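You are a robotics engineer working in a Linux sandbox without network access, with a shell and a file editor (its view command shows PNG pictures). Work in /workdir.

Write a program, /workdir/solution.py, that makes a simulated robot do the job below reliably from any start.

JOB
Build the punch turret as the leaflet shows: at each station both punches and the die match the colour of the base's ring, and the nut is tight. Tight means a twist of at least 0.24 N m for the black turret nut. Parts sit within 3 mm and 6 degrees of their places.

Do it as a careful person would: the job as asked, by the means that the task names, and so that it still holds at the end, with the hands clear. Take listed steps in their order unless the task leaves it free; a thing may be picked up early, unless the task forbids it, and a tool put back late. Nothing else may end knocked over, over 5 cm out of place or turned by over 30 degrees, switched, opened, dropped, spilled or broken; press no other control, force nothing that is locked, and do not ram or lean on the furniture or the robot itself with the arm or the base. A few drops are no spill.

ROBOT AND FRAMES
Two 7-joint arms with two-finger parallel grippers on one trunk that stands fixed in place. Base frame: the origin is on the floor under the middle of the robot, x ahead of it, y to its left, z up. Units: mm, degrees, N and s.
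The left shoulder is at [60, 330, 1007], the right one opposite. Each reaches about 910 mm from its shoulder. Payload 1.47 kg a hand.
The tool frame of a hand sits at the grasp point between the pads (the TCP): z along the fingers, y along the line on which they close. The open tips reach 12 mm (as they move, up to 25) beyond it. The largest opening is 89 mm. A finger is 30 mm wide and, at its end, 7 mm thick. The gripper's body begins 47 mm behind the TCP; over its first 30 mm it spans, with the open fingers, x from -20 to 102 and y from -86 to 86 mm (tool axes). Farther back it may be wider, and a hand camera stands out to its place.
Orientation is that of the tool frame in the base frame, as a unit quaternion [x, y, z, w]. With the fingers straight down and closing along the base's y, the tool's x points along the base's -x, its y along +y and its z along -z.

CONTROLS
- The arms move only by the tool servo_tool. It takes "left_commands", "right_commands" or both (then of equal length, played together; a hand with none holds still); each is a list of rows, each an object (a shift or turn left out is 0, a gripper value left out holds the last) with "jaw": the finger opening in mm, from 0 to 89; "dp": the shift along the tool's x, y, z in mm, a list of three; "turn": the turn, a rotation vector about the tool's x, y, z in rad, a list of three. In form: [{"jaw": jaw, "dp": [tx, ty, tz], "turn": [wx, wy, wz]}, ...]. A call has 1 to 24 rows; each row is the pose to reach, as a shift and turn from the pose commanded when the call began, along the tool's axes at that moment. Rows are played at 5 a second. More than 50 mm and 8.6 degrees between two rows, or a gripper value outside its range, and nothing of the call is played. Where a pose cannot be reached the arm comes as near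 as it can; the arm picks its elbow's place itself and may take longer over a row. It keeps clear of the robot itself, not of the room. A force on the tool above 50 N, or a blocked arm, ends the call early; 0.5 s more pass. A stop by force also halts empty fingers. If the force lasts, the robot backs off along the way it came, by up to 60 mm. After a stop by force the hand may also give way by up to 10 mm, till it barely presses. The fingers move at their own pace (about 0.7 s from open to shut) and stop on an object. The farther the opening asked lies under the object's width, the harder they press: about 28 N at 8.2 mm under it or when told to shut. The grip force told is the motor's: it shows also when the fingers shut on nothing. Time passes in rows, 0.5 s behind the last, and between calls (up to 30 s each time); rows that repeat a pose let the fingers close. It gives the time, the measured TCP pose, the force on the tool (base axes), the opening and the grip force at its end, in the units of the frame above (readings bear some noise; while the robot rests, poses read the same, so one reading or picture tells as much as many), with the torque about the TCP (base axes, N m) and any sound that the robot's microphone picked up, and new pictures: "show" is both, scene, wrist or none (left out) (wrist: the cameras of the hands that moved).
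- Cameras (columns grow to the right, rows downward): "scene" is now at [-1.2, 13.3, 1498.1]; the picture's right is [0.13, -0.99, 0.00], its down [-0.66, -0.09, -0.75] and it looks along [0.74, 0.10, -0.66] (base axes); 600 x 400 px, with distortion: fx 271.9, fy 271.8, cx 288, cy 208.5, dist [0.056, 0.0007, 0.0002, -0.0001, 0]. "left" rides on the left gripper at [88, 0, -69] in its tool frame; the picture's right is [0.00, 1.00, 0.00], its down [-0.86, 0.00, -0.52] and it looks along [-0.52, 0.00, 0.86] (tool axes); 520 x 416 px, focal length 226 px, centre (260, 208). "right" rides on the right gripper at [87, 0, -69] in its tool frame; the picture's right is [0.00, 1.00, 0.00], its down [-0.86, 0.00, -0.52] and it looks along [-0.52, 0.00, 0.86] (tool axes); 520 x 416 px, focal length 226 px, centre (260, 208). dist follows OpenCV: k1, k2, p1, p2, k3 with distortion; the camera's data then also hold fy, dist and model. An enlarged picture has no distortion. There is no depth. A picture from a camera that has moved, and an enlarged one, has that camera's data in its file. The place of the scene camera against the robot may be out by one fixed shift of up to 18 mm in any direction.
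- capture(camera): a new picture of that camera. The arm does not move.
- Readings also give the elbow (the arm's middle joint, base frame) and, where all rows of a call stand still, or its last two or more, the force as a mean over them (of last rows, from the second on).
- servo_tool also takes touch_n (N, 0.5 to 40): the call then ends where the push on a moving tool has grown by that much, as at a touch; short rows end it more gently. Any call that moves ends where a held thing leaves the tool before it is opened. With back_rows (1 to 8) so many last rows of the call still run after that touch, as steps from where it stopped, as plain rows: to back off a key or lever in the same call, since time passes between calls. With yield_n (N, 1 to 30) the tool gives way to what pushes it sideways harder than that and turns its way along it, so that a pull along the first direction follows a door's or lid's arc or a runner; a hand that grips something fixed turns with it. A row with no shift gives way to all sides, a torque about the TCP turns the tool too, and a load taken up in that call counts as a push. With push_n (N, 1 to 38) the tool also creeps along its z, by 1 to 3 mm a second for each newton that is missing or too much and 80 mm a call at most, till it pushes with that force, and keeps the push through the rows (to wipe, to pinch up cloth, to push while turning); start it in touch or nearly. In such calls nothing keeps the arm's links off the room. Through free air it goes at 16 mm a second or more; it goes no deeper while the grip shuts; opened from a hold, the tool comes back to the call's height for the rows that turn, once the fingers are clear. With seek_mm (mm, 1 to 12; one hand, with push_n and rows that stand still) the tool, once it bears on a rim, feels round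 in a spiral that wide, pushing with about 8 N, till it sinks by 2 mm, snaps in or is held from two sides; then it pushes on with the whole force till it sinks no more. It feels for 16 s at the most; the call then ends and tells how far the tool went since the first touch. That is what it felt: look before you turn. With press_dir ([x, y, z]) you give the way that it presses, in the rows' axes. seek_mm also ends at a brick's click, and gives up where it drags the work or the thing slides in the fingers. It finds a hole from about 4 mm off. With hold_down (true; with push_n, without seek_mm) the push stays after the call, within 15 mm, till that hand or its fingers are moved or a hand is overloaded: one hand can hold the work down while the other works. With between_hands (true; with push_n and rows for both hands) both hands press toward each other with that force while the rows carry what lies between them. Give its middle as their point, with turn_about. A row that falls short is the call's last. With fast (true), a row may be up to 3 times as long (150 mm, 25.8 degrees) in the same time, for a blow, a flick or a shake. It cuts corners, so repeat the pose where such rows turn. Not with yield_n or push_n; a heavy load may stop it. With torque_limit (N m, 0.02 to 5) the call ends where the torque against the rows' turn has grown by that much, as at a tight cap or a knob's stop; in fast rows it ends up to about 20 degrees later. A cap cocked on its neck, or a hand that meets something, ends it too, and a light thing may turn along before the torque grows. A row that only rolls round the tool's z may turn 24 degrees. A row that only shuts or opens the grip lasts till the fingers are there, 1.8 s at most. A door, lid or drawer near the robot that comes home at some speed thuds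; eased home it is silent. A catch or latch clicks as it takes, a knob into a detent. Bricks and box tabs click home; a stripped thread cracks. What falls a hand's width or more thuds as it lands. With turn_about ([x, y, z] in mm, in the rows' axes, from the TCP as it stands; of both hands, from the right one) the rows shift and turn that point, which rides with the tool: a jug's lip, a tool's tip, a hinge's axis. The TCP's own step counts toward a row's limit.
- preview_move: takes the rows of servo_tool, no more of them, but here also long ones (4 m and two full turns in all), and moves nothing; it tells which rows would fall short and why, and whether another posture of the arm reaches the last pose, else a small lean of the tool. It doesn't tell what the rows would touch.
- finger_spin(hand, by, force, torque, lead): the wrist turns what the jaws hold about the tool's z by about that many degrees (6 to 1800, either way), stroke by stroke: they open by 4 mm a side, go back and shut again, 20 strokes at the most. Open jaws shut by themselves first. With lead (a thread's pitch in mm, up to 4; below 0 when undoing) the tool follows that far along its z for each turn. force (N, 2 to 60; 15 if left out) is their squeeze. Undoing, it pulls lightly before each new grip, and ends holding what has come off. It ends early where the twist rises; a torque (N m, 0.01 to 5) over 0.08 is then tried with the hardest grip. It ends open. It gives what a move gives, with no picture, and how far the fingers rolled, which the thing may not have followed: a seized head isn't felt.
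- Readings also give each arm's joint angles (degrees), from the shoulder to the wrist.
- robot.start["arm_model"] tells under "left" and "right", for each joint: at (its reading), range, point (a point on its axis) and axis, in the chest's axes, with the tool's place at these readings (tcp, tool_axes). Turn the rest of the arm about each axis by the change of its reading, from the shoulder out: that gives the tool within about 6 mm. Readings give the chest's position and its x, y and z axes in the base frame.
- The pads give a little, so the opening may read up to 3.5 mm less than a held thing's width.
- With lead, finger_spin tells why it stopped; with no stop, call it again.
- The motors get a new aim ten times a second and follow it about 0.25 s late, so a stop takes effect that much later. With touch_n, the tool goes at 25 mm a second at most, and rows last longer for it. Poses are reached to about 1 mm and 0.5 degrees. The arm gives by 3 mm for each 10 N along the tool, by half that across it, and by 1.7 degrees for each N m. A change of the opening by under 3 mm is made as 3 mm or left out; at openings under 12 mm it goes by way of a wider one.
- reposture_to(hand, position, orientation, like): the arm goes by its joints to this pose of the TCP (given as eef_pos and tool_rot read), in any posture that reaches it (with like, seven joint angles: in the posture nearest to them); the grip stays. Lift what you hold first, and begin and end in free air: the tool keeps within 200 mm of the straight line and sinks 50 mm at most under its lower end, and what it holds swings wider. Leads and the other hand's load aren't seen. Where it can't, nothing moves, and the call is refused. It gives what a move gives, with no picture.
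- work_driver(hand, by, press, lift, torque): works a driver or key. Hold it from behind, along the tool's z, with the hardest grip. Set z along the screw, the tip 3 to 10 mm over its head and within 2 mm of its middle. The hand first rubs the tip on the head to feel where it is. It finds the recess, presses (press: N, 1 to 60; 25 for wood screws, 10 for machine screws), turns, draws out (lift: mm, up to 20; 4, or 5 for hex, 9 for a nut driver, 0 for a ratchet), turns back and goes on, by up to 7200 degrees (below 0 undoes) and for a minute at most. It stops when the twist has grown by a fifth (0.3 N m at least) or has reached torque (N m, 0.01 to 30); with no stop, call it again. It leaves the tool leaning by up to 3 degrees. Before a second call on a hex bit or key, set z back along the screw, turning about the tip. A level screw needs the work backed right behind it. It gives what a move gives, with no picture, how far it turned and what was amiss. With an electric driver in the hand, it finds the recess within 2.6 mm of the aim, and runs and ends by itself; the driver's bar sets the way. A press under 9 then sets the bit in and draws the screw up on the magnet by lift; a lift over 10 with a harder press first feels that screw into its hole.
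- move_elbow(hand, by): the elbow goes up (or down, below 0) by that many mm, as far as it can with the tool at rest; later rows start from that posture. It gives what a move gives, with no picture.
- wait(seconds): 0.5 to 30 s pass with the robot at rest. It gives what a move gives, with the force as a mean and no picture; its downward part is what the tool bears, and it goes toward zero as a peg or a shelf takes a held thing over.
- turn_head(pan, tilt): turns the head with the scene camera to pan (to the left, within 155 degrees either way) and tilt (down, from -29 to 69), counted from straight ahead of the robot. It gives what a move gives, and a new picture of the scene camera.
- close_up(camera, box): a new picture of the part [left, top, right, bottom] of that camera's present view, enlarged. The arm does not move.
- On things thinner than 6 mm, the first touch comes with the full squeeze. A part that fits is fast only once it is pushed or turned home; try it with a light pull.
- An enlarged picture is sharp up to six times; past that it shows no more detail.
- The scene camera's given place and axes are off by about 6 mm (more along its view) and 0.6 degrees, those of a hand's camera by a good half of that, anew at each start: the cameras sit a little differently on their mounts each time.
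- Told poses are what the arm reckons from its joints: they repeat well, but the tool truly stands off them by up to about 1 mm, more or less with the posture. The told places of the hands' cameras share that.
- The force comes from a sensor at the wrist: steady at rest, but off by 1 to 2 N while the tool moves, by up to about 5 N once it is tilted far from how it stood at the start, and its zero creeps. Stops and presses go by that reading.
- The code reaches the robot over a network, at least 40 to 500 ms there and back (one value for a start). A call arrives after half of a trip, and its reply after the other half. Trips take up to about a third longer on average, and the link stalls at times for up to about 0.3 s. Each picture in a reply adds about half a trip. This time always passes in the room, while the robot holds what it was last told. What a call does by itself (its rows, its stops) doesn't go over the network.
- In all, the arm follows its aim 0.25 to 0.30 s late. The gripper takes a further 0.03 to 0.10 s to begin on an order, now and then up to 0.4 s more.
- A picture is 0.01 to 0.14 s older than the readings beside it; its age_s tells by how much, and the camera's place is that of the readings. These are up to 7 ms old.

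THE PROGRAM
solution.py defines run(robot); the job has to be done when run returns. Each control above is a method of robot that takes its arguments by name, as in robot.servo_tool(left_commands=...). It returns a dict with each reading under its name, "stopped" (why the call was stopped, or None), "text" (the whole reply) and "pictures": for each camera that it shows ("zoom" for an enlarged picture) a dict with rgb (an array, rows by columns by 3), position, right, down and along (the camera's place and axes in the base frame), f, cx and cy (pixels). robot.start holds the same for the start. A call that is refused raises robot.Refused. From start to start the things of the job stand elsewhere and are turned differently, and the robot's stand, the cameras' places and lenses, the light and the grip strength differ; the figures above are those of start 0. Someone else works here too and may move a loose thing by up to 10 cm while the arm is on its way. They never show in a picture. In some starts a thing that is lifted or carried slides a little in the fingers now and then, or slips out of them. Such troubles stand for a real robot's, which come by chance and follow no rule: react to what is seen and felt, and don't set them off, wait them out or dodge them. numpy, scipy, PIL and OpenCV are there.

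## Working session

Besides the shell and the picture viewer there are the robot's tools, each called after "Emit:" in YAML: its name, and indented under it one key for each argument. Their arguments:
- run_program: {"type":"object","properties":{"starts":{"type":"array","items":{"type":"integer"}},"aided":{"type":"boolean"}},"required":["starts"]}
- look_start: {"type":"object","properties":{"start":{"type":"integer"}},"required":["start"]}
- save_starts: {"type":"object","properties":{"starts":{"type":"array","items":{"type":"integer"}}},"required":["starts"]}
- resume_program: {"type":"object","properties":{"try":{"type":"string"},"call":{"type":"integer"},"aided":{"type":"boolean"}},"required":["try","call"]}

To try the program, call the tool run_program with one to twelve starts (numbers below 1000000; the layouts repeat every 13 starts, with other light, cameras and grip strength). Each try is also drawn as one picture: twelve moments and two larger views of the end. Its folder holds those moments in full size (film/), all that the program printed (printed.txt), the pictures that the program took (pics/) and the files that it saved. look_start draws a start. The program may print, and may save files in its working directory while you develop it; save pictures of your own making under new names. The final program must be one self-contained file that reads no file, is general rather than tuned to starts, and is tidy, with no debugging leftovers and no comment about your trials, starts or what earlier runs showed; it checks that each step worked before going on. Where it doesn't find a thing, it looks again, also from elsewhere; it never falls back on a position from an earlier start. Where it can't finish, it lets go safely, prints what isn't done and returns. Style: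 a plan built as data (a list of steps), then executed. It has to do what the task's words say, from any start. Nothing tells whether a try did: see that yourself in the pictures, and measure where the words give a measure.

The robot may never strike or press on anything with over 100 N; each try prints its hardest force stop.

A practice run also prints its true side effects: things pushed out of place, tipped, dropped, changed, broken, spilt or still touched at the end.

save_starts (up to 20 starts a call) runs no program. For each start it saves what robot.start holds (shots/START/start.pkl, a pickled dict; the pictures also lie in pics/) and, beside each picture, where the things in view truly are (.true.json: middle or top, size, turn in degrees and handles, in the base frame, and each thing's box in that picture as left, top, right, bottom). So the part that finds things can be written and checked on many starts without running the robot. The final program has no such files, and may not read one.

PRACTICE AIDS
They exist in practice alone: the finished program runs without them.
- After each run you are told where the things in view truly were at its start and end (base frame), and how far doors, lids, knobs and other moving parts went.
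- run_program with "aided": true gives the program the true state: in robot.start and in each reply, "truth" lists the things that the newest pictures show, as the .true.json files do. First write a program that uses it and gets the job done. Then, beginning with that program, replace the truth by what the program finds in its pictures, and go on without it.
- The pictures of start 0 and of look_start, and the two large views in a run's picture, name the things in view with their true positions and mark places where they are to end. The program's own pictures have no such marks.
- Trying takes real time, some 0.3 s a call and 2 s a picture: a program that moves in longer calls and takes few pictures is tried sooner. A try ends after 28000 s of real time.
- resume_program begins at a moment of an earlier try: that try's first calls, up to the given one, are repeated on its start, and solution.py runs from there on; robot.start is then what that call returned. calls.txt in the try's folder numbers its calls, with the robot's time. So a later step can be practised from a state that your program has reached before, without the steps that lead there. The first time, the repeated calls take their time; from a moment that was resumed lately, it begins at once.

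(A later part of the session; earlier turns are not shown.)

```bash
cd /workdir && cat src/70_job.py src/90_run.py
```

```text
NUT_PITCH, NUT_TORQUE = 1.5, 0.35


class Job:
    """The actions of the plan.  Each checks its result and raises a Setback where it must be repeated."""

    def __init__(self, robot):
        self.robot, self.bench = robot, Bench()
        self.arms = [Arm(robot, side) for side in ('left', 'right')]
        self.lookout, self.planner = Lookout(robot, self.bench, self.arms), Planner(self.bench, self.arms)
        self.colours, self.chosen = None, {}

    def calibrate(self, side):
        self.lookout.calibrate(next(arm for arm in self.arms if arm.side == side))

    def survey(self):
        self.lookout.survey()

    def read_rings(self):
        self.find_turret()
        self.colours = self.lookout.ring_colours()

    def withdraw(self):
        self.lookout.park()

    def find_turret(self):
        """Looks for the turret if it has been moved."""
        plate = self.bench.turret()[0]
        if plate.lost:
            before = plate.pose
            self.lookout.search(plate)
            plate.pose = Pose([*plate.pose.p[:2], before.p[2]]).spun(plate.pose.yaw)
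            self.bench.carry_along([plate], before)

    def place_base(self):
        """Slides the base by its post to where both hands reach all stations."""
        base = self.bench.base
        self.find_turret()
        for _ in range(5):
            step, twist = (BASE_PLACE.p - base.pose.p) * [1, 1, 0], wrap(BASE_PLACE.yaw - base.pose.yaw, 90)
            if length(step) < 15 and abs(twist) < 5:
                base.pose = Pose(base.pose.p).spun(BASE_PLACE.yaw - twist)
                return
            for share in (1, 0.5):
                goal = base.pose.shifted(step * share).spun(twist * share)
                pick = self.planner.transfer(base, self.planner.picks(base, base.pose), goal, 0, [0])
                if pick:
                    break
            else:
                raise Setback('no hand can get at the post')
            arm = self.grip(base, pick)
            height, unloaded = arm.aim.p[2], arm.force[2]
            for _ in range(6):
                missing = 11 - (unloaded - arm.force[2])
                if abs(missing) > 1.5:
                    arm.shift(UP * missing / 4)
            arm.move(Pose([*goal.p[:2], base.pose.p[2]]).spun(goal.yaw) * base.pose.inverse() * arm.aim, step=4)
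            arm.shift(UP * (height - arm.aim.p[2]))
            self.release(arm)
            base.pose = Pose([*base.pose.p[:2], BENCH_HEIGHT]).spun(base.pose.yaw)
            self.lookout.sight(arm, base, 20, ON_LEVEL)
        raise Setback('the base does not stay in its place')

    def grip(self, part, pick):
        """Closes a hand on a part, looking at it on the way and again just before; gives the arm."""
        arm, planned = pick.arm, part.pose
        slack = STANDING if part.pose.lean < 5 else TUMBLED
        self.lookout.park(but=arm)
        arm.set_jaw(pick.jaw)
        columns, rear = self.bench.columns(), rear_of(pick.tool) * (pick.tool.rot[2, 0] > 0)
        above = [pick.tool.shifted(UP * 55 + rear * back) for back in (35, 15, 0)]
        arm.travel(arm.first_usable(above, columns), columns, pick.posture)
        arm.rest()
        self.lookout.sight(arm, part, 20, slack)
        if length(part.pose.p - planned.p) > 8:
            raise Setback(f'the {part} has shifted')
        part.fumbles += 1
        arm.move((part.pose * pick.hold).shifted(UP * 25))
        if part.lies:
            arm.rest()
            self.lookout.sight(arm, part, 12, slack)
            arm.settle((part.pose * pick.hold).shifted(UP * 22), within=0.8)
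        arm.move(arm.aim.shifted(UP * ((part.pose * pick.hold).p[2] - arm.pose.p[2])), touch_n=6)
        if not part.lies:
            self.lookout.sight(arm, part, 12, slack)
        if arm.settle(part.pose * pick.hold, within=0.8) > 3:
            raise Setback(f'something is in the way of the hand at the {part}')
        arm.set_jaw(0)
        if abs(arm.width - pick.width) > 4:
            part.lost = True
            raise Setback(f'the hand did not close on the {part}')
        grasp = arm.pose.inverse() * part.pose
        centred = grasp.shifted([0, -grasp(UP * pick.hold(PAD_MIDDLE)[2])[1], 0])
        arm.load, arm.grasp, arm.load_width, arm.taken_from = part, centred, arm.width, part.pose
        part.fumbles = 0
        return arm

    def lift(self, arm):
        """Lifts the load straight out of whatever it is in or on, and checks that it has come along."""
        part = arm.load
        for _ in range(3):
            if not arm.shift(UP * (self.bench.lift_needed(part, part.pose) + 18), step=12):
                raise Setback(f'the {part} is stuck')
            arm.rest()
            self.lookout.sight_load(arm, arm.look([part], 15))
            if not self.bench.lift_needed(part, part.pose.shifted(UP * -10)):
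                return

    def lower(self, arm, height):
        """Lowers the load until its foot is at a height or bears on something; gives how far it stays over it."""
        for _ in range(2):
            if arm.shift(UP * (height - arm.load.pose.p[2]), step=4, touch_n=6) or arm.load.pose.p[2] < height + 4.5:
                break
        return arm.load.pose.p[2] - height

    def release(self, arm):
        """Opens the hand and draws it back."""
        arm.load = None
        arm.set_jaw(arm.width + 8)
        rear = rear_of(arm.pose) * (arm.pose.rot[2, 0] > 0)
        arm.shift(UP * 12 + rear * 12)
        arm.shift(UP * 35 + rear * 35)
        arm.rest()

    def set_aside(self, arm, rest=None):
        """Sets the load down on free bench, or else where it was taken from."""
        part, hold = arm.load, arm.grasp.inverse()
        for pose in chain([rest] if rest else [], self.planner.rests(part), [arm.taken_from]):
            place = self.planner.place(arm, part, hold, arm.width, pose, 6)
            if place:
                above = pose.spun(place.spin).shifted(UP * (self.bench.lift_needed(part, pose) + 30))
                arm.travel(above * hold, self.bench.columns(part), place.posture)
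                self.lower(arm, pose.p[2] - 4)
                self.release(arm)
                part.lost = True
                return
        raise Setback(f'there is no room to set the {part} down')

    def shove(self, part):
        """Pushes a part that no hand can grip into the open."""
        shove = self.planner.shove(part)
        if not shove:
            part.lost, part.fumbles = True, 0
            raise Setback(f'no hand can get at the {part}')
        arm = shove.arm
        self.lookout.park(but=arm)
        arm.set_jaw(0)
        arm.travel(shove.tool.shifted(UP * 60), self.bench.columns(), shove.posture)
        arm.move(shove.tool.shifted(UP * 30))
        arm.settle(shove.tool.shifted(UP * 25), within=0.8)
        part.lost, part.fumbles = True, 0
        if not arm.shift(UP * -25, step=4, touch_n=5):
            arm.shift(UP * 2)
        start = arm.pose.p
        arm.shift(shove.stroke, step=4, touch_n=10)
        part.pose = part.pose.shifted(arm.pose.p - start)
        arm.shift(UP * 60 - unit(shove.stroke) * 5, step=12)

    def fetch(self, part, seat):
        """Picks a part up for its seat, first moving it to a better place or attitude if need be; gives the arm."""
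        for _ in range(4):
            if part.lost:
                self.lookout.search(part)
            picks = list(self.planner.picks(part, part.pose, 0.5 + 2.5 * part.fumbles))
            pick = self.planner.transfer(part, picks, seat, HANDLING[part.kind].fall)
            pick, rest = (pick, None) if pick else self.planner.relay(part, picks, seat) or (None, None)
            if not pick:
                self.shove(part)
                continue
            arm = self.grip(part, pick)
            self.lift(arm)
            if not rest:
                return arm
            self.set_aside(arm, rest)
        raise Setback(f'the {part} does not come to rest where it can be taken')

    def insert(self, arm, seat):
        """Brings the load over its seat and lowers it home; seat() gives the seat as it is known by then."""
        bench, part = self.bench, arm.load
        fall = HANDLING[part.kind].fall
        place = self.planner.place(arm, part, arm.grasp.inverse(), arm.width, seat(), fall)
        if not place:
            self.set_aside(arm)
            raise Setback(f'the {part} cannot be fitted as it was held')
        entry = bench.lift_needed(part, seat())

        def tool(height):
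            return seat().spun(place.spin).shifted(UP * height) * arm.grasp.inverse()

        def take_aim():
            arm.rest()
            view = arm.look([bench.turret()[0], part], 12)
            return self.lookout.sight_load(arm, view), self.lookout.sight_turret(view)

        hover, columns = tool(entry + HOVER + 8), bench.columns(part)
        rear = rear_of(hover)
        if part.kind in PLATES:
            stages = [tool(up).shifted(rear * back) for up, back in product((15, 75), (175, 200))]
        else:
            overreach = max(0, (bench.base.pose.p - seat().p) @ rear) * (rear + UP / 2)
            stages = [hover.shifted(overreach + rear * back + UP * up) for back, up in ((55, 10), (20, 20))]
        arm.travel(arm.first_usable([*stages, hover], columns), columns, place.posture)
        if not take_aim()[1]:
            bench.turret()[0].lost = True
            raise Setback('the turret is not where it was')
        if part.kind in PLATES:
            arm.travel(tool(entry + HOVER + 5), bench.columns(part), place.posture)
        else:
            arm.move(tool(part.pose.p[2] - seat().p[2]))
        for again in range(3):
            arm.move(tool(entry + HOVER))
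            for _ in range(3):
                if not take_aim()[0]:
                    self.set_aside(arm)
                    raise Setback(f'the {part} cannot be made out in the hand')
                miss = length((tool(0)(arm.grasp.p) - part.pose.p)[:2])
                arm.settle(tool(entry + 5), arm.grasp.p)
                if miss < 1.5:
                    break
            drop = self.planner.shortfall(part, tool(0), arm.width) if fall else 0
            if drop > fall:
                self.set_aside(arm)
                raise Setback(f'the {part} has slid too far in the hand')
            if self.seat_load(arm, seat().p[2], drop, entry, again):
                return
            self.lift(arm)
        raise Setback(f'the {part} does not go into its seat')

    def seat_load(self, arm, height, drop, entry, again):
        """Lowers the load to some drop over its seat, feeling for the hole if need be; tells whether it is in."""
        part, spare = arm.load, 0 if drop else 3
        enough = height + max(min(drop + 2.5, entry - 3), 4)
        self.lower(arm, height + drop - spare)
        if part.pose.p[2] > enough:
            arm.servo(3 * [{}], push_n=10, seek_mm=4, press_dir=list(-arm.pose.rot[2]))
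            arm.aim = arm.pose
        arm.rest()
        seen = self.lookout.sight_load(arm, arm.look([part], 12))
        return (seen or again) and part.pose.p[2] < enough + 1 and part.pose.lean < 10

    def square_load(self, arm, yaw):
        """Turns a plate that is held on the post until its stations line up with those below."""
        part = arm.load
        for _ in range(3):
            twist = wrap(yaw - part.pose.yaw, 90)
            if abs(twist) < 0.4:
                return
            height = part.pose.p[2]
            arm.shift(UP * 4)
            arm.move(part.pose.spun(twist) * part.pose.inverse() * arm.aim)
            self.lower(arm, height - 2)
            self.lookout.sight_load(arm, arm.look([part], 12))

    def is_seated(self, arm, part, seat):
        """Looks whether a part sits where it belongs; one view tells its distance less well than its direction."""
        view = arm.look([part.at(seat()), self.bench.turret()[0]], 10)
        self.lookout.sight_turret(view)
        home = part.at(seat().spun(wrap(part.pose.yaw - seat().yaw, 90)))
        part.pose = home.pose
        if self.bench.match([part], view, 10, STANDING):
            miss, twist = part.middle - home.middle, wrap(part.pose.yaw - seat().yaw, 90)
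            aside = length(np.cross(miss, unit(part.middle - view.camera.p)))
            if aside < 2 and length(miss) < 7 and part.pose.lean < 5 and (part.kind not in PLATES or abs(twist) < 1.2):
                part.pose = seat().spun(twist)
                return True
        part.lost = True
        return False

    def fit(self, kind, station=None):
        """Puts a part of some kind in its place, at a station in the colour of its ring."""
        colour = None if station is None else self.colours[station]
        spares = [part for part in self.bench.parts if (part.kind, part.colour) == (kind, colour) and not part.fitted]
        part = self.chosen.setdefault((kind, station), min(spares, key=lambda part: (part.lost, part.pose.p[1])))
        seat = partial(self.bench.seat, kind, station)
        self.find_turret()
        arm = next((arm for arm in self.arms if arm.load), None)
        if not arm and part.lost:
            self.lookout.search(part)
        if not arm and length(part.pose.p - seat().p) < 4:
            viewer = self.lookout.go_and_see(part.pose(UP * part.height))
            part.fitted = bool(viewer) and self.is_seated(viewer, part, seat)
        if not part.fitted:
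            arm = arm or self.fetch(part, seat())
            self.insert(arm, seat)
            if kind in PLATES:
                self.square_load(arm, seat().yaw)
            self.release(arm)
            part.fitted = self.is_seated(arm, part, seat)
        if not part.fitted:
            raise Setback(f'the {part} does not sit right')

    def tighten(self):
        """Spins the nut down onto the guide until it takes the torque, with the pads clear of the guide's hub."""
        bench, nut, guide = self.bench, self.bench.plate('nut'), self.bench.plate('guide')
        self.find_turret()

        def tool(arm):
            return Pose(guide.pose(UP * (guide.height + 32)), attitude(bearing(guide.pose.p - arm.kin.shoulder), 0))
        arm = min(self.arms, key=lambda arm: arm.posture(tool(arm), bench.columns())[1])
        self.lookout.park(but=arm)
        arm.set_jaw(55)
        aside = rear_of(tool(arm)) * 55 + UP * 25
        arm.travel(tool(arm).shifted(aside), bench.columns())
        arm.rest()
        if not self.lookout.sight_turret(arm.look([guide], 12)):
            guide.lost = True
            raise Setback('the turret is not where it was')
        arm.move(tool(arm).shifted(UP * 25))
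        for _ in range(5):
            arm.move(tool(arm), touch_n=6)
            arm.settle(tool(arm))
            arm.note(self.robot.finger_spin(hand=arm.side, by=900, force=20, torque=NUT_TORQUE))
            arm.aim = arm.pose
            if arm.stopped:
                break
        tight = 'torque' in arm.stopped
        arm.set_jaw(55)
        nut.pose = down = guide.pose * Pose(UP * guide.height)
        seen = bench.match([nut], arm.look([nut], 10), 0, ON_AXIS)
        arm.shift(UP * 25)
        if not (tight and seen and length(nut.pose.p - down.p) < 3):
            nut.pose = bench.seat('nut', None)
            raise Setback('the nut is not down tight')

    def recover(self):
        """Brings the hands into free air after a setback."""
        for arm in self.arms:
            if length(arm.pose.p - arm.home().p) < 15:
                continue
            arm.rest()
            if arm.load is self.bench.base:
                self.release(arm)
            elif arm.load:
                self.lift(arm)
            else:
                arm.set_jaw(min(arm.width + 8, 89))
                arm.shift(UP * 45, touch_n=10)

    def let_go(self):
        """Sets down whatever is held, and clears the hands."""
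        for arm in self.arms:
            if arm.load:
                self.set_aside(arm)
        self.withdraw()
Step = namedtuple('Step', 'title action arguments', defaults=[()])
STATION_NAMES = ('far left', 'near left', 'near right', 'far right')
ATTEMPTS = 8


def at_stations(kind, order):
    return [Step(f'fit the {kind} at the {STATION_NAMES[station]}', Job.fit, (kind, station)) for station in order]


PLAN = [
    Step('calibrate the right hand camera', Job.calibrate, ('right',)),
    Step('calibrate the left hand camera', Job.calibrate, ('left',)),
    Step('find the parts', Job.survey),
    Step('bring the base within reach', Job.place_base),
    Step('read the colours of the rings', Job.read_rings),
    *at_stations('lower punch', (3, 1, 2, 0)),
    Step('fit the die table', Job.fit, ('die table',)),
    *at_stations('die', (3, 1, 2, 0)),
    Step('fit the spacer', Job.fit, ('spacer',)),
    Step('fit the guide', Job.fit, ('guide',)),
    Step('put the nut on', Job.fit, ('nut',)),
    Step('tighten the nut', Job.tighten),
    *at_stations('upper punch', (0, 3, 1, 2)),
    Step('withdraw the hands', Job.withdraw),
]


def attempt(job, action, *arguments):
    """Carries an action out; tells whether it worked."""
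    try:
        action(job, *arguments)
        return True
    except (Setback, job.robot.Refused) as setback:
        print(f'Setback: {setback}')
        return False


def carry_out(job, step):
    for _ in range(ATTEMPTS):
        if attempt(job, step.action, *step.arguments):
            return True
        attempt(job, Job.recover)
    return False


def run(robot):
    job = Job(robot)
    for number, step in enumerate(PLAN):
        if not carry_out(job, step):
            attempt(job, Job.let_go)
            print('Not done:', '; '.join(step.title for step in PLAN[number:]))
            return
    print('The turret is built.')
```

```bash
cd /workdir && cat src/50_eyes.py src/60_plan.py
```

```text
WORK_AREA = (480, 880), (-300, 400)
LEAFLET_AREA = (800, 1100), (-280, 220)
WHOLE_BENCH = (440, 940), (-700, 700)

# Views of the base for calibrating a hand camera: heading from the line of sight of the shoulder, tilt, distance.
CALIBRATION_VIEWS = [(0, 35, 380), (-60, 50, 265), (60, 50, 265), (0, 50, 265), (-30, 35, 450), (30, 60, 330)]


class Lookout:
    """Finds the parts with the head's and the hands' cameras."""

    def __init__(self, robot, bench, arms):
        self.robot, self.bench, self.arms = robot, bench, arms
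        self.mount = ORIGIN

    def park(self, but=None):
        for arm in self.arms:
            if arm is not but and length(arm.pose.p - arm.home().p) > 15:
                arm.travel(arm.home(), self.bench.columns(arm.load))

    def scene_views(self, area, zoom=3.3):
        """Enlarged, overlapping views of the head camera that cover an area of the bench."""
        self.park()
        whole = View(self.robot.capture(camera='scene')['pictures']['scene'], self.mount)
        pixels = whole.project(np.array(list(product(*area, (BENCH_HEIGHT, BENCH_HEIGHT + 100)))))
        size = np.int32(whole.size / zoom)
        low, high = pixels.min(0) - 15, pixels.max(0) + 15 - size
        middle = (low + high) / 2
        first, last = (np.clip(p, 0, whole.size - size) for p in (np.minimum(low, middle), np.maximum(high, middle)))
        counts = np.ceil((last - first) / (size - 50)).astype(int) + 1
        views = []
        for corner in np.int32(list(product(*map(np.linspace, first, last, counts)))):
            picture = self.robot.close_up(camera='scene', box=[*corner.tolist(), *(corner + size).tolist()])
            views.append(View(picture['pictures']['zoom'], self.mount, max(1, picture['pictures']['zoom']['f'] / 850)))
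        return views

    def spot_in_stock(self, part, views):
        """Looks for a part that stands as it was laid out."""
        how = HANDLING[part.kind]
        spots = [spot + UP * (BENCH_HEIGHT + how.stock) for spot in grid(*WORK_AREA, 100)]
        found = self.bench.hunt(part, views, spots, part.resting(), 60, how.holder or 'board')
        part.lost = not found
        part.pose = Pose(np.mean(spots, 0)) if part.lost else found[0][1]

    def calibrate(self, arm):
        """Works out how the hand camera sits on its mount, from several views of the base."""
        bench, base, sightings = self.bench, self.bench.base, []
        if base not in bench.things():
            self.spot_in_stock(base, self.scene_views(WORK_AREA))
        if base.lost:
            self.search(base)
        self.park(but=arm)
        for turned, tilt, distance in CALIBRATION_VIEWS:
            goal = arm.viewpoint(base.pose(UP * 30), bearing(base.pose.p - arm.kin.shoulder) + turned, tilt, distance)
            if arm.posture(goal, bench.columns())[0] is None:
                continue
            arm.travel(goal, bench.columns())
            arm.rest()
            view = arm.look([base], 30 if sightings else 60)
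            if not bench.match([base], view, 25 if sightings else 55, (15, 15, 15, 1, 1, 5)):
                base.lost = True
                raise Setback('the base is not where it was')
            sightings.append((view, base.pose))
            base.pose = Pose([*base.pose.p[:2], BENCH_HEIGHT]).spun(base.pose.yaw)
        mount, pose, misfit = solve_mount(sightings, base.pose, (4, 4, 8, 0.35, 0.35, 0.35), (30, 30, 0.05, 5))
        if len(sightings) < 3 or misfit > 2:
            raise Setback(f'the views of the {arm.side} hand camera do not agree')
        arm.mount, base.pose = arm.mount * mount, pose

    def survey(self):
        """Corrects the head camera by the base, and finds all other parts with it."""
        bench, views = self.bench, self.scene_views(WORK_AREA)
        view, seen = most_central(views, bench.base.pose.p), bench.base.at(bench.base.pose)
        if not bench.match([seen], view, 45, (20, 20, 20, 1, 1, 5)):
            self.search(bench.base)
            raise Setback('the base is not where it was')
        change, _, _ = solve_mount([(view, seen.pose)], bench.base.pose, (12, 12, 15, 0.5, 0.5, 0.5), 4 * [0.4])
        self.mount = self.mount * change
        for view in views:
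            view.mount = self.mount
        for part in bench.parts[1:]:
            part.lost = True
        for part in bench.parts[1:]:
            self.spot_in_stock(part, views)
        bench.lay_out_fixtures(self.scene_views(LEAFLET_AREA, 2)[0])

    def go_and_see(self, point, unlike=()):
        """Brings a free hand's camera to where it sees a point from above, away from some views; gives that arm."""
        columns, options = self.bench.columns(), []
        for arm, turned, (tilt, distance) in product(self.arms, range(-80, 81, 40), ((35, 260), (55, 260), (45, 400))):
            goal = arm.viewpoint(point, bearing(point - arm.kin.shoulder) + turned, tilt, distance)
            sight = unit(goal(arm.lens.p) - point)
            if (arm.load or gaps(goal(arm.body()), columns).min() < 25
                    or any(length(sight - unit(view.camera.p - point)) < 0.35 for view in unlike)):
                continue
            around = point + 5 * UP + compass(np.arange(0, 360, 45)) * 6
            hidden = np.any([thing.hides(around, goal(arm.lens.p)) for thing in self.bench.things()
                             if length((thing.middle - point)[:2]) > 20], 0).mean()
            cost = arm.posture(goal, columns)[1] + distance / 50 + length(goal.p - arm.pose.p) / 300 + 15 * hidden
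            options.append((cost, arm, goal))
        cost, arm, goal = min(options, key=lambda option: option[0], default=(np.inf, None, None))
        if np.isinf(cost):
            return None
        self.park(but=arm)
        arm.travel(goal, columns)
        arm.rest()
        return arm

    def outlooks(self, part):
        """Ever wider sets of views, each with the spots of the bench that it covers and the slopes to try there."""
        def from_above(centre):
            arm = self.go_and_see(self.bench.level(centre))
            if arm:
                view = arm.look([part.at(Pose(self.bench.level(centre)))], 150)
                yield [view], [centre + step for step in grid((-100, 100), (-100, 100), 100)], (0, -25, 25, -60)
        last = np.clip(part.middle, *np.array([*WHOLE_BENCH, (0, 0)]).T)
        yield from from_above(last)
        yield self.scene_views(WHOLE_BENCH), grid(*WHOLE_BENCH, 100), (0,)
        for centre in sorted(grid((500, 800), (-525, 525), 150), key=lambda centre: length(centre - last)):
            yield from from_above(centre)

    def search(self, part):
        """Finds a part that has been moved or dropped, however it has come to rest."""
        bench, last, seats, tried = self.bench, part.pose, [], []
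        part.lost = True
        self.arms[0].rest(2)
        if part is not bench.base and not part.fitted and bench.plate(HANDLING[part.kind].plate) in bench.built():
            seats = [bench.seat(part.kind, station) for station in (range(4) if part.colour else [None])]
            seats = [seat.p + UP * rise for seat in seats for rise in (0, bench.lift_needed(part, seat))]
        for views, spots, slopes in self.outlooks(part):
            if part.fitted or part is bench.base:
                spots, slopes = [np.array([*spot[:2], last.p[2]]) for spot in spots], ()
            else:
                spots = [bench.level(spot) for spot in spots] + seats
            found = bench.hunt(part, views, spots, part.resting(slopes), 60)
            for fit, guess in [(fit, part.at(pose)) for fit, pose in found]:
                if sum(length(guess.middle - middle) < 30 for middle in tried) < 1 + (fit is found[0][0]):
                    tried.append(guess.middle)
                    if self.confirm(part, guess):
                        return
        part.pose = last
        raise Setback(f'the {part} is nowhere to be seen')

    def confirm(self, part, guess):
        """Checks from two sides whether a lost part is near a guess, and takes it as found if so."""
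        bench, attitudes = self.bench, part.attitudes(range(-60, 61, 15))
        taken, views, sightings = [], [], []
        while len(views) < 2:
            arm = len(taken) < 2 + len(views) and self.go_and_see(guess.middle, taken)
            if not arm:
                return False
            taken.append(arm.look([guess], 45))
            found = bench.hunt(part, taken[-1:], [guess.middle], attitudes, 35)
            if found and found[0][0].share >= GOOD_MATCH:
                guess = part.at(found[0][1])
                views.append(taken[-1])
                sightings.append(guess)
        middle = crossing(views, [sighting.middle for sighting in sightings])
        trials = sorted((part.at(pose.shifted(middle)) for pose in attitudes),
                        key=lambda trial: -sum(view.best_shift([trial], [], 3)[0] for view in views))
        fit, best = max(((align([trial], views, bench.things(), TUMBLED, 3), trial) for trial in sightings + trials[:8]),
                        key=lambda result: result[0])
        if fit.share < GOOD_MATCH:
            return False
        twist = wrap(part.pose.yaw - best.pose.yaw)
        part.pose, part.lost = best.pose.spun(twist - wrap(twist, 90)), False
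        bench.rest_on_level(part)
        return True

    def sight(self, arm, part, reach, slack=STANDING):
        """Corrects where a loose part is believed to rest."""
        if not self.bench.match([part], arm.look([part], reach), reach, slack):
            part.lost = True
            raise Setback(f'the {part} is not where it was')

    def sight_turret(self, view):
        """Corrects where the turret is believed to stand; tells whether the view shows it."""
        group = self.bench.turret()
        before = group[0].pose
        if not self.bench.match(group, view, 12, (3, 3, 0.5, 0.1, 0.1, 2)):
            return False
        self.bench.carry_along(group, before)
        return True

    def sight_load(self, arm, view):
        """Corrects how the load is believed to sit in the hand; tells whether the view shows it."""
        part, pads = arm.load, arm.pose(PAD_MIDDLE)
        slips = [Pose(pads, turn(arm.pose.rot[:, 1] * angle)) * Pose(-pads - part.pose.axis * slide)
                 for angle, slide in product((-22, -13, -6, 0, 6, 13, 22), range(-6, 31, 6))]
        hangs_by_its_head = pads[2] - part.middle[2] > 45
        seen = self.bench.match([part], view, 7, IN_HAND, () if hangs_by_its_head else slips)
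        arm.grasp = arm.pose.inverse() * part.pose
        return seen

    def ring_colours(self):
        """The colours of the base's rings, station by station."""
        base, tints = self.bench.base, np.zeros(4)
        centres = STATIONS + UP * base.shape.solids[0][2]
        for _ in centres:
            arm = self.go_and_see(base.pose(centres[np.argmin(abs(tints))]))
            view = arm.look([base], 15)
            if not self.sight_turret(view):
                base.lost = True
                raise Setback('the base is not where it was')
            for station, centre in enumerate(centres):
                ring = base.pose(centre + compass(np.arange(0, 360, 10)) * 17.5)
                pixels = view.project(ring)
                seen = view.shows(pixels) & ~base.hides(ring, view.camera.p)
                tints[station] += view.sample(pixels[None])[0, seen, 1].sum()
            if abs(tints).min() > 60 and (tints > 0).sum() == 2:
                return ['red' if tint > 0 else 'green' for tint in tints]
        raise Setback('the colours of the rings are unclear')
HOVER = 10.0

Pick = namedtuple('Pick', 'cost arm hold tool width jaw posture')
Place = namedtuple('Place', 'cost spin posture')
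Shove = namedtuple('Shove', 'cost arm tool stroke posture')


def cheapest(options):
    return min((option for option in options if option and np.isfinite(option.cost)),
               key=lambda option: option.cost, default=None)


def holds_on(part, lean):
    """The tool poses in a part's frame that suit it at some lean, each with a cost and the width between the pads."""
    how = HANDLING[part.kind]
    holds = [(3 * rank, hold_of(grip), grip.width) for rank, grip in enumerate(how.grips) if lean < 45]
    for (rank, grip), shallower, mirrored in product(enumerate(how.side_grips), (0, 3.5), (False, True)):
        if lean > 10 and not (mirrored and grip.tilt == 90):
            hold = hold_of(grip._replace(ahead=grip.ahead + shallower))
            holds.append((1 + rank + shallower, part.reversed(ORIGIN) * hold if mirrored else hold, grip.width))
    return sorted(holds, key=lambda hold: hold[0])


class Planner:
    """Chooses the arm, the grip and the directions from which a part is taken and set down."""

    def __init__(self, bench, arms):
        self.bench, self.arms = bench, arms

    @staticmethod
    def stance(arm, tool, jaw, rise, columns, least=0.5):
        """The cost and the posture of working at a tool pose, with some room to the sides and to rise from it."""
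        outward = tool.axis @ unit((tool.p - arm.kin.shoulder) * [1, 1, 0])
        points = tool(hand_points(int(jaw)))
        if tool.axis[2] > -0.2 or outward < -0.55:
            return np.inf, None
        out, over = offsets(points[points[:, 2] < points[:, 2].min() + 25], columns)
        if out[over < 0.5].min(initial=np.inf) < least:
            return np.inf, None
        q, cost = arm.posture(tool, columns)
        if q is None:
            return np.inf, None
        room = gaps(points, higher_than(columns, points[:, 2].min() - 0.5)).min()
        if room < 0.5:
            return np.inf, None
        cost = max(cost, arm.posture(tool.shifted(UP * rise), columns, q)[1]) + 1 - outward
        return cost + 0.1 * max(0, 25 - room) + 0.7 * max(0, 12 - room) + 2 * max(0, 4 - room), q

    def picks(self, part, pose, least=0.5):
        """The ways to take a part at a pose, in lists of those that lead to the same choice of placings."""
        columns, rise = self.bench.columns(part), max(self.bench.lift_needed(part, pose) + 15, 55)
        spins = range(0, 360, 90 if part.kind == 'base' else 10)
        for (penalty, hold, width), arm in product(holds_on(part, pose.lean), self.arms):
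            picks, jaw = [], width + (9 if part.at(pose).lies else 16)
            for spun in (ORIGIN.spun(spin) * hold for spin in spins):
                cost, q = self.stance(arm, pose * spun, jaw, rise, columns, least)
                if np.isfinite(cost):
                    picks.append(Pick(cost + penalty, arm, spun, pose * spun, width, jaw, q))
            yield from [[pick] for pick in picks] if part.kind in PLATES else filter(None, [picks])

    def shortfall(self, part, tool, width, margin=2):
        """How far over a tool pose the hand has to let go of a part, so as to touch nothing."""
        return max(0, rise_to_clear(tool(hand_points(int(width) + 8)), self.bench.columns(part), margin) + 1)

    def place(self, arm, part, hold, width, target, fall, spins=None):
        """The best way to set a held part down at a target, into which it may fall by some height."""
        columns, entry = self.bench.columns(part), self.bench.lift_needed(part, target) + HOVER
        options = []
        for spin in spins or range(0, 360, 90 if part.kind in PLATES else 5):
            tool = target.spun(spin) * hold
            if tool.axis[2] > -0.2 or not len(arm.kin.postures(tool.p, tool.rot)[0]):
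                continue
            for drop in {self.shortfall(part, tool, width, margin) for margin in (2, 7)} if fall else [0]:
                if drop <= fall:
                    cost, q = self.stance(arm, tool.shifted(UP * drop), width + 8, entry - drop, columns)
                    options.append(Place(cost + drop / 4, spin, q))
        return cheapest(options)

    def transfer(self, part, picks, target, fall, spins=None):
        """The best of some picks from which a part can be set down at a target, or None."""
        best = None
        for alike in sorted(picks, key=lambda alike: cheapest(alike).cost):
            first = cheapest(alike)
            if best and best.cost < first.cost + 2:
                break
            place = self.place(first.arm, part, first.hold, first.width, target, fall, spins)
            for pick in alike if place else ():
                swing = (target.spun(place.spin) * first.hold).rot @ pick.tool.rot.T
                best = cheapest([best, pick._replace(cost=pick.cost + place.cost + length(turn_of(swing)) / 50)])
        return best

    def rests(self, part):
        """Poses on free bench in front of the robot in which a part can be left, upright ones first."""
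        columns, hull = self.bench.columns(part), part.hull()
        spots = sorted(grid((460, 760), (-420, 380), 50), key=lambda spot: length(spot - [540, 60, 0]))
        upright, *others = part.resting((0,))
        lying = [pose for pose in others if part.at(pose).lies and abs(pose.axis[0]) > 0.7][::2]
        for poses in ([upright] * (part.kind != 'upper punch'), lying):
            for spot, pose in product([self.bench.level(spot, part) for spot in spots], poses):
                points = pose.shifted(spot)(hull)
                around = spot + compass(np.arange(0, 360, 45)) * (np.ptp(points[:, :2], axis=0).max() / 2 + 10)
                if (gaps(points, higher_than(columns, spot[2] + 1)).min() > 18
                        and gaps(around - 0.5 * UP, columns).max() < 0):
                    yield pose.shifted(spot)

    def relay(self, part, picks, seat):
        """A pick and a place to rest from which a part can be taken afresh for its seat, or None."""
        for lies, rests in groupby(self.rests(part), lambda rest: part.at(rest).lies):
            usable = [alike for alike in picks if lies or alike[0].hold.axis[2] < -0.2]
            for rest in islice(rests, 40 if usable else 0):
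                pick = self.transfer(part, usable, rest, 6)
                if pick and self.transfer(part, islice(self.picks(part, rest), 4), seat, HANDLING[part.kind].fall):
                    return pick, rest
        return None

    def push(self, part, stroke):
        """The best way to push a part along a stroke with the shut fingers, or None."""
        columns, own, way = self.bench.columns(part), np.array(part.columns()), unit(stroke)
        across, options = np.cross(UP, way), []
        breadth = np.ptp(part.pose(part.hull()) @ across)
        for heading, tilt, aside in product(range(0, 360, 90), (0, 20, 40), (0, -0.25, 0.25, -0.45, 0.45)):
            rot = attitude(bearing(way) + heading, tilt)
            hand = hand_points(0) @ rot.T
            lowest = hand[:, 2].min()
            tool = Pose(part.middle + across * aside * (breadth + 5) - rot[:, 2] * [24, 24, 0] - UP * (lowest + 8), rot)
            tips = tool.p + hand[hand[:, 2] < lowest + 50]
            back = way * next(d for d in range(8, 300, 2) if gaps(tips - way * d, own).min() > 3.5)
            path = np.linspace(-back, stroke + way * 4 - back, int(length(stroke) / 12) + 2)
            swept = np.vstack(tips + path[:, None])
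            rise = max(0, rise_to_clear(swept, columns, 2) + 2)
            if gaps(swept + UP * rise, own).min() < -5:
                for arm in self.arms:
                    stances = [self.stance(arm, tool.shifted(step + UP * rise), 0, 60, columns)
                               for step in (path[0], path.mean(0), path[-1])]
                    cost = max(cost for cost, _ in stances) + rise / 2 + 8 * abs(aside) + length(back) / 10
                    options.append(Shove(cost, arm, tool.shifted(UP * rise - back), stroke + way * 4, stances[0][1]))
        return cheapest(options)

    def shove(self, part):
        """The shortest push that brings a part to where a hand can take it, else the one that frees it most."""
        hull, floor, doubtful = part.pose(part.hull()), self.bench.level(part.middle, part)[2], []
        walls = higher_than(self.bench.columns(part), hull[:, 2].min() + 3)
        turns = range(0, 360, 30) if part.height < 50 else (90, 270, 0, 180, 7, 187, -7, 173, 15, 195, -15, 165)
        for distance, way in product((20, 45, 80, 120, 170, 230), compass(bearing(part.pose.axis) + np.array(turns))):
            rooms = [gaps(hull + way * step, walls).min() for step in range(0, distance + 1, 5)]
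            end = self.bench.level(part.middle + way * distance, part)
            rolls_to_edge = way[0] < -0.5 and abs(way @ part.pose.axis) < 0.9 and end[0] < BENCH_EDGE + 150
            if min(rooms) < min(rooms[0], 2) - 2.5 or end[0] < BENCH_EDGE + 40 or rolls_to_edge:
                continue
            shove = self.push(part, way * distance)
            if shove and any(self.picks(part, part.pose.shifted(way * distance + UP * min(0, end[2] - floor)), 4)):
                return shove
            doubtful.append(shove and shove._replace(cost=shove.cost / 10 - rooms[-1]))
        return cheapest(doubtful)
```

```bash
cd /workdir && cat src/25_shape.py src/27_view.py
```

```text
PAD_MIDDLE = np.array([0.0, 0.0, 4.5])

# The gripper as tapered blocks in the tool frame: middle and half size at either end.
BODY_BLOCKS = np.array([((0, 0, -47), (21, 48, 0), (0, 0, -80), (26, 48, 0)),
                        ((0, 0, -80), (26, 48, 0), (0, 0, -160), (38, 48, 0)),
                        ((0, 0, -160), (40, 48, 0), (0, 0, -200), (42, 48, 0)),
                        ((-46, 0, -85), (11, 18, 0), (-46, 0, -122), (11, 18, 0)),
                        ((86, 0, -72), (15, 14, 0), (97, 0, -94), (15, 14, 0)),
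                        ((80, 0, -97), (0, 5, 6), (35, 0, -125), (0, 5, 6))], float)


def finger_blocks(jaw):
    gap = jaw / 2
    tip = np.sqrt(55 ** 2 - (gap - 8) ** 2) - 30
    finger = np.array([((0, gap + 3.5, tip), (15, 3.5, 0), (0, gap + 3.5, tip - 40), (15, 3.5, 0)),
                       ((0, gap + 11, tip - 10), (9, 4, 0), (0, gap + 11, tip - 42), (9, 4, 0)),
                       ((0, gap + 12, tip - 42), (15, 8, 0), (0, 22, -60), (15, 8, 0)),
                       ((0, gap + 15, tip - 48), (8, 0, 9), (0, min(gap + 53, 86), tip - 72 - gap / 4), (8, 0, 9))])
    return np.concatenate([finger, finger * [[1, -1, 1], [1, 1, 1], [1, -1, 1], [1, 1, 1]]])


@lru_cache(maxsize=None)
def hand_points(jaw):
    """Points on the gripper's surface, for clearance checks."""
    points = []
    for start, start_half, end, end_half in (*finger_blocks(jaw), *BODY_BLOCKS):
        pitch = 5 if start[2] > -45 else 9
        for t in np.linspace(0, 1, int(np.linalg.norm(end - start) / pitch) + 2):
            half = start_half + (end_half - start_half) * t
            ticks = [np.linspace(-1, 1, int(2 * h / pitch) + 2) if h else [0.0] for h in half]
            grid = np.stack(np.meshgrid(*ticks), -1).reshape(-1, 3)
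            if 0 < t < 1:
                grid = grid[abs(grid).max(1) == 1]
            points.append(start + (end - start) * t + grid * half)
    return np.vstack(points)


def hold_of(grip):
    """The tool's pose in the frame of the part that it grips."""
    rot, tilt = attitude(0, grip.tilt), np.radians(grip.tilt)
    return Pose([-grip.ahead, 0, grip.low + 20 * np.cos(tilt) + 15 * np.sin(tilt)] - rot @ PAD_MIDDLE, rot)


def rear_of(tool):
    """The level direction in which the hand backs away."""
    return -unit((tool.axis + 0.01 * tool.rot[:, 0]) * [1, 1, 0])


def higher_than(columns, height):
    return columns[columns[:, 2] > height]


def offsets(points, columns):
    """How far each point is outside and over each column that comes near."""
    middle = points[:, :2].mean(0)
    span = np.hypot(*(points[:, :2] - middle).T).max()
    near = np.hypot(*(columns[:, :2] - middle).T) - columns[:, 3:6].sum(1) < span + 110
    x, y, top, radius, *half, yaw = np.float32(higher_than(columns[near], points[:, 2].min() - 110).T)
    px, py, pz = np.float32(points.T[:, :, None])
    along = abs((px - x) * np.cos(yaw) + (py - y) * np.sin(yaw)) - half[0]
    across = abs((py - y) * np.cos(yaw) - (px - x) * np.sin(yaw)) - half[1]
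    return from_corner(along, across) - radius, pz - top


def from_corner(a, b):
    """Signed distance from the quadrant in which both coordinates are negative."""
    return np.sqrt(np.maximum(a, 0) ** 2 + np.maximum(b, 0) ** 2) + np.minimum(np.maximum(a, b), 0)


def gaps(points, columns):
    """Distance of each point from the nearest column."""
    return from_corner(*offsets(points, columns)).min(1, initial=110)


def rise_to_clear(points, columns, margin):
    """How far the points must rise to be level with the top of every column within a margin of them."""
    out, over = offsets(points, columns)
    return -float(over[out < margin].min(initial=110))


def link_gaps(tool, elbows, wrists, columns):
    """Clearance of forearm and wrist, for each of several postures."""
    knuckle = tool([0, 0, -235])
    balls = [wrists + (elbows - wrists) * t for t in (0, 0.15, 0.3, 0.5, 0.75, 1)] + [(wrists + knuckle) / 2]
    return gaps(np.vstack(balls), columns).reshape(len(balls), -1).min(0) - 60
# A cue names the channel in which an edge shows, and its sign there: log brightness, red against green,
# blue against yellow, and either ring colour.  The last one stands for a step in any channel.
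CUES = {'dark': (0, -1), 'red': (1, 1), 'green': (1, -1), 'blue': (2, 1), 'brass': (2, -1), 'ring': (3, 1),
        'any': (4, 1)}
FAINTEST_STEP = np.array([0.016, 4.5, 4.0, 4.5], np.float32)
CUE_WEIGHT = np.array([1.0, 2.5, 1.5, 2.5, 1.0])
DIRECTIONS = 16
FINEST_PIXEL = 0.3


class View:
    """A picture, reduced by some factor, with its camera; mount corrects the camera's told pose."""

    def __init__(self, picture, mount, reduce=1.0, tool=None, jaw=0):
        axes = np.array([picture['right'], picture['down'], picture['along']]).T
        self.told, self.mount = Pose(picture['position'], Rot.from_matrix(axes).as_matrix()), mount
        rgb = cv2.resize(np.float32(picture['rgb']), None, fx=1 / reduce, fy=1 / reduce, interpolation=cv2.INTER_AREA)
        self.f, self.centre = picture['f'] / reduce, np.array([picture['cx'], picture['cy']]) / reduce - 0.5
        self.size = np.array(rgb.shape[1::-1])
        r, g, b = cv2.split(cv2.GaussianBlur(rgb, (0, 0), 0.9))
        tint = r + b - 2 * g
        self.channels = np.dstack([np.log((r + g + b) / 3 + 15), tint, b - r, abs(tint)]) / FAINTEST_STEP
        self.free = np.zeros(rgb.shape[:2], np.uint8)
        self.free[3:-3, 3:-3] = 1
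        self.maps = {}
        if tool is not None:
            self.mask_hand(tool, jaw)

    @property
    def camera(self):
        return self.told * self.mount

    def project(self, points):
        seen = self.camera.inverse()(points)
        return self.centre + self.f * seen[..., :2] / np.maximum(seen[..., 2:], 1)

    def rays(self, pixels):
        flat = (np.asarray(pixels) - self.centre) / self.f
        return np.concatenate([flat, np.ones_like(flat[..., :1])], -1) @ self.camera.rot.T

    def pixel_size(self, point):
        return max(self.camera.inverse()(point)[2], 1) / self.f

    def shows(self, pixels):
        x, y = np.clip(np.round(pixels), 0, self.size - 1).astype(int).T
        return self.free[y, x] > 0

    def sample(self, pixels):
        return cv2.remap(self.channels, np.float32(pixels), None, cv2.INTER_LINEAR, borderMode=cv2.BORDER_REPLICATE)

    def mask_hand(self, tool, jaw):
        corners = np.array(list(product((-1, 1), repeat=3)))
        for start, start_half, end, end_half in (*finger_blocks(jaw), BODY_BLOCKS[0]):
            points = np.vstack([start + corners * (start_half + 0.8), end + corners * (end_half + 0.8)])
            outline = cv2.convexHull(np.int32(self.project(tool(points))))
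            cv2.fillConvexPoly(self.free, outline, 0)

    def edges(self, parts, others):
        """The visible edge points of some parts: points, pixels, normals in the picture, cues and weights."""
        eye = self.camera.p
        rows = np.vstack([part.edges(eye) for part in parts])
        rows = rows[self.shows(self.project(rows[:, :3]))]
        for part in (*parts, *others):
            rows = rows[~part.hides(rows[:, :3], eye)]
        points, pixels, cues = rows[:, :3], self.project(rows[:, :3]), rows[:, 9].astype(int)
        normals = unit(self.project(points + 0.1 * rows[:, 3:6]) - pixels)[:, ::-1] * [1, -1]
        side = ((self.project(points + 0.02 * rows[:, 6:9]) - pixels) * normals).sum(1)
        broadside = np.linalg.norm(np.cross(rows[:, 3:6], unit(points - eye)), axis=1)
        return points, pixels, normals * np.where(side < 0, -1, 1)[:, None], cues, CUE_WEIGHT[cues] * broadside

    def response(self, cue, direction):
        """How well each pixel's surroundings show an edge of one cue and direction, from 0 to 1."""
        if not self.maps:
            gx, gy = (cv2.Sobel(self.channels, cv2.CV_32F, *order) / 8 for order in ((1, 0), (0, 1)))
            length = np.maximum(np.hypot(gx, gy), 1.5)
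            self.maps['gradient'] = gx / length, gy / length
        if (cue, direction) not in self.maps:
            gx, gy = self.maps['gradient']
            c, s, _ = np.float32(compass(direction * 360 / DIRECTIONS))
            fit = abs(c * gx[..., :3] + s * gy[..., :3]).max(2) if cue == 4 else c * gx[..., cue] + s * gy[..., cue]
            self.maps[cue, direction] = cv2.dilate(np.maximum(fit, 0) ** 5, np.ones((3, 3)))
        return self.maps[cue, direction]

    def best_shift(self, parts, others, reach, taken=()):
        """Slides the parts' edges over the picture, avoiding the places of the parts that are taken.

        Gives the best match and its shift at constant height.
        """
        _, pixels, normals, cues, weights = self.edges(parts, others)
        if len(cues) < 15:
            return 0.0, np.zeros(3)
        middle = parts[0].middle
        n = int(reach / self.pixel_size(middle)) + 1
        total = np.zeros((2 * n + 1, 2 * n + 1), np.float32)
        directions = np.round(bearing(normals.T) * DIRECTIONS / 360).astype(int) % DIRECTIONS
        for (x, y), cue, direction, weight in zip(np.round(pixels).astype(int), cues, directions, np.float32(weights)):
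            patch = self.response(cue, direction)[max(y - n, 0):y + n + 1, max(x - n, 0):x + n + 1]
            top, left = max(n - y, 0), max(n - x, 0)
            total[top:top + patch.shape[0], left:left + patch.shape[1]] += weight * patch
        for part in taken:
            where = self.project(part.middle) - self.project(middle) + n
            cv2.circle(total, np.int32(where).tolist(), int(1.4 * part.radius / self.pixel_size(middle)), 0, -1)
        _, best, _, where = cv2.minMaxLoc(cv2.GaussianBlur(total, (0, 0), 0.8))
        ray = self.rays(self.project(middle) + where - n)
        shift = self.camera.p + ray * (middle[2] - self.camera.p[2]) / min(ray[2], -0.1) - middle
        return best / (weights.sum() + 10), shift

    def measure(self, parts, others, window):
        """Finds the picture's edges near the parts': points, normals of the edges' sight planes, weights, clarity."""
        points, pixels, normals, cues, weights = self.edges(parts, others)
        if not len(cues):
            return points, points, weights, weights
        n, tangents = int(max(window / self.pixel_size(parts[0].middle), 2.5)) + 1, normals[:, ::-1] * [1, -1]
        lines = pixels[:, None] + normals[:, None] * np.arange(-n - 2, n + 3)[:, None]
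        left, right = (self.sample(lines + side * tangents[:, None]) for side in (-1, 1))

        def of_cue(steps):
            return np.dstack([steps, np.linalg.norm(steps[..., :3], axis=2)])[np.arange(len(cues)), :, cues]
        steps = of_cue((left + right)[:, 2:] - (left + right)[:, :-2]) / 4
        before, here, after = steps[:, :-2], steps[:, 1:-1], steps[:, 2:]
        square_on = here ** 2 / (here ** 2 + of_cue((right - left)[:, 2:-2] / 2) ** 2 + 1e-9)
        clarity = ((here >= before) & (here > after)) * np.clip(here - 0.5, 0, 1) * square_on ** 2
        nearness = np.exp(-(np.arange(-n, n + 1) / n) ** 2)
        best = np.arange(len(cues)), np.argmax(clarity * np.sqrt(abs(here)) * nearness, 1)
        bend = np.minimum(before[best] - 2 * here[best] + after[best], -1e-6)
        offsets = best[1] - n + np.clip((before[best] - after[best]) / (2 * bend), -1, 1)
        found = pixels + normals * offsets[:, None]
        return points, unit(np.cross(self.rays(found), self.rays(found + tangents))), weights, clarity[best]


# How well a pose explains a picture: the edges found less those missed, and the share found.
Fit = namedtuple('Fit', 'evidence share')


def crossing(views, points):
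    """Where the lines of sight from some views through some points meet."""
    across = [np.eye(3) - np.outer(*2 * [unit(point - view.camera.p)]) for view, point in zip(views, points)]
    return np.linalg.solve(sum(across), sum(a @ point for a, point in zip(across, points)))


def align(parts, views, others, slack, window):
    """Moves the parts as one body onto their edges in the views, and gives the Fit.

    slack is the expected error of their pose: three shifts and three turns.
    """
    pivot = parts[0].middle
    stiffness = (np.array(slack) * np.repeat([1, np.pi / 180], 3)) ** -2.0
    total = np.zeros(6)
    for reach in (window, window, *np.geomspace(window, 0.9, 5)[1:], 0.9):
        normal, pull = np.diag(stiffness), -stiffness * total
        hits = visible = 0.0
        for view in views:
            points, planes, weights, clarity = view.measure(parts, others, reach)
            miss = (planes * (points - view.camera.p)).sum(1)
            grain = max(0.3, 0.5 * view.pixel_size(pivot))
            rows = np.hstack([planes, np.cross(points - pivot, planes)])
            trust = clarity * weights / (1 + (miss / max(grain, reach / 2)) ** 2) ** 2 / grain ** 2 / 4
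            normal += rows.T @ (rows * trust[:, None])
            pull -= rows.T @ (trust * miss)
            hits += (weights * clarity / (1 + (miss / (1.3 * grain)) ** 4)).sum()
            visible += weights.sum()
        step = np.linalg.solve(normal, pull)
        total += step
        change = Pose(pivot + step[:3], turn(np.degrees(step[3:]))) * Pose(-pivot)
        for part in parts:
            part.pose = change * part.pose
    return Fit(2 * hits - visible, hits / max(visible, 40))


def solve_mount(sightings, base, mount_slack, base_slack):
    """Fits a correction of a camera's mount and the base's pose to pairs of a view and the base's apparent pose in it.

    Gives both, and the largest misfit of a station that is left.
    """
    centres = STATIONS + UP * shape_of('base', None).solids[0][2]
    seen = [view.camera.inverse()(pose(centres)) for view, pose in sightings]
    slack = np.concatenate([mount_slack, base_slack])

    def unpack(x):
        return Pose(x[:3], turn(x[3:6])), base.shifted(x[6:9]).spun(x[9])

    def misfit(x):
        mount, pose = unpack(x)
        expected = np.vstack([(view.camera * mount).inverse()(pose(centres)) for view, _ in sightings])
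        return np.cross(unit(np.vstack(seen)), expected).ravel()

    best = least_squares(lambda x: np.concatenate([misfit(x) / 0.35, x / slack]), np.zeros(10), x_scale=slack).x
    return *unpack(best), abs(misfit(best)).max()
```

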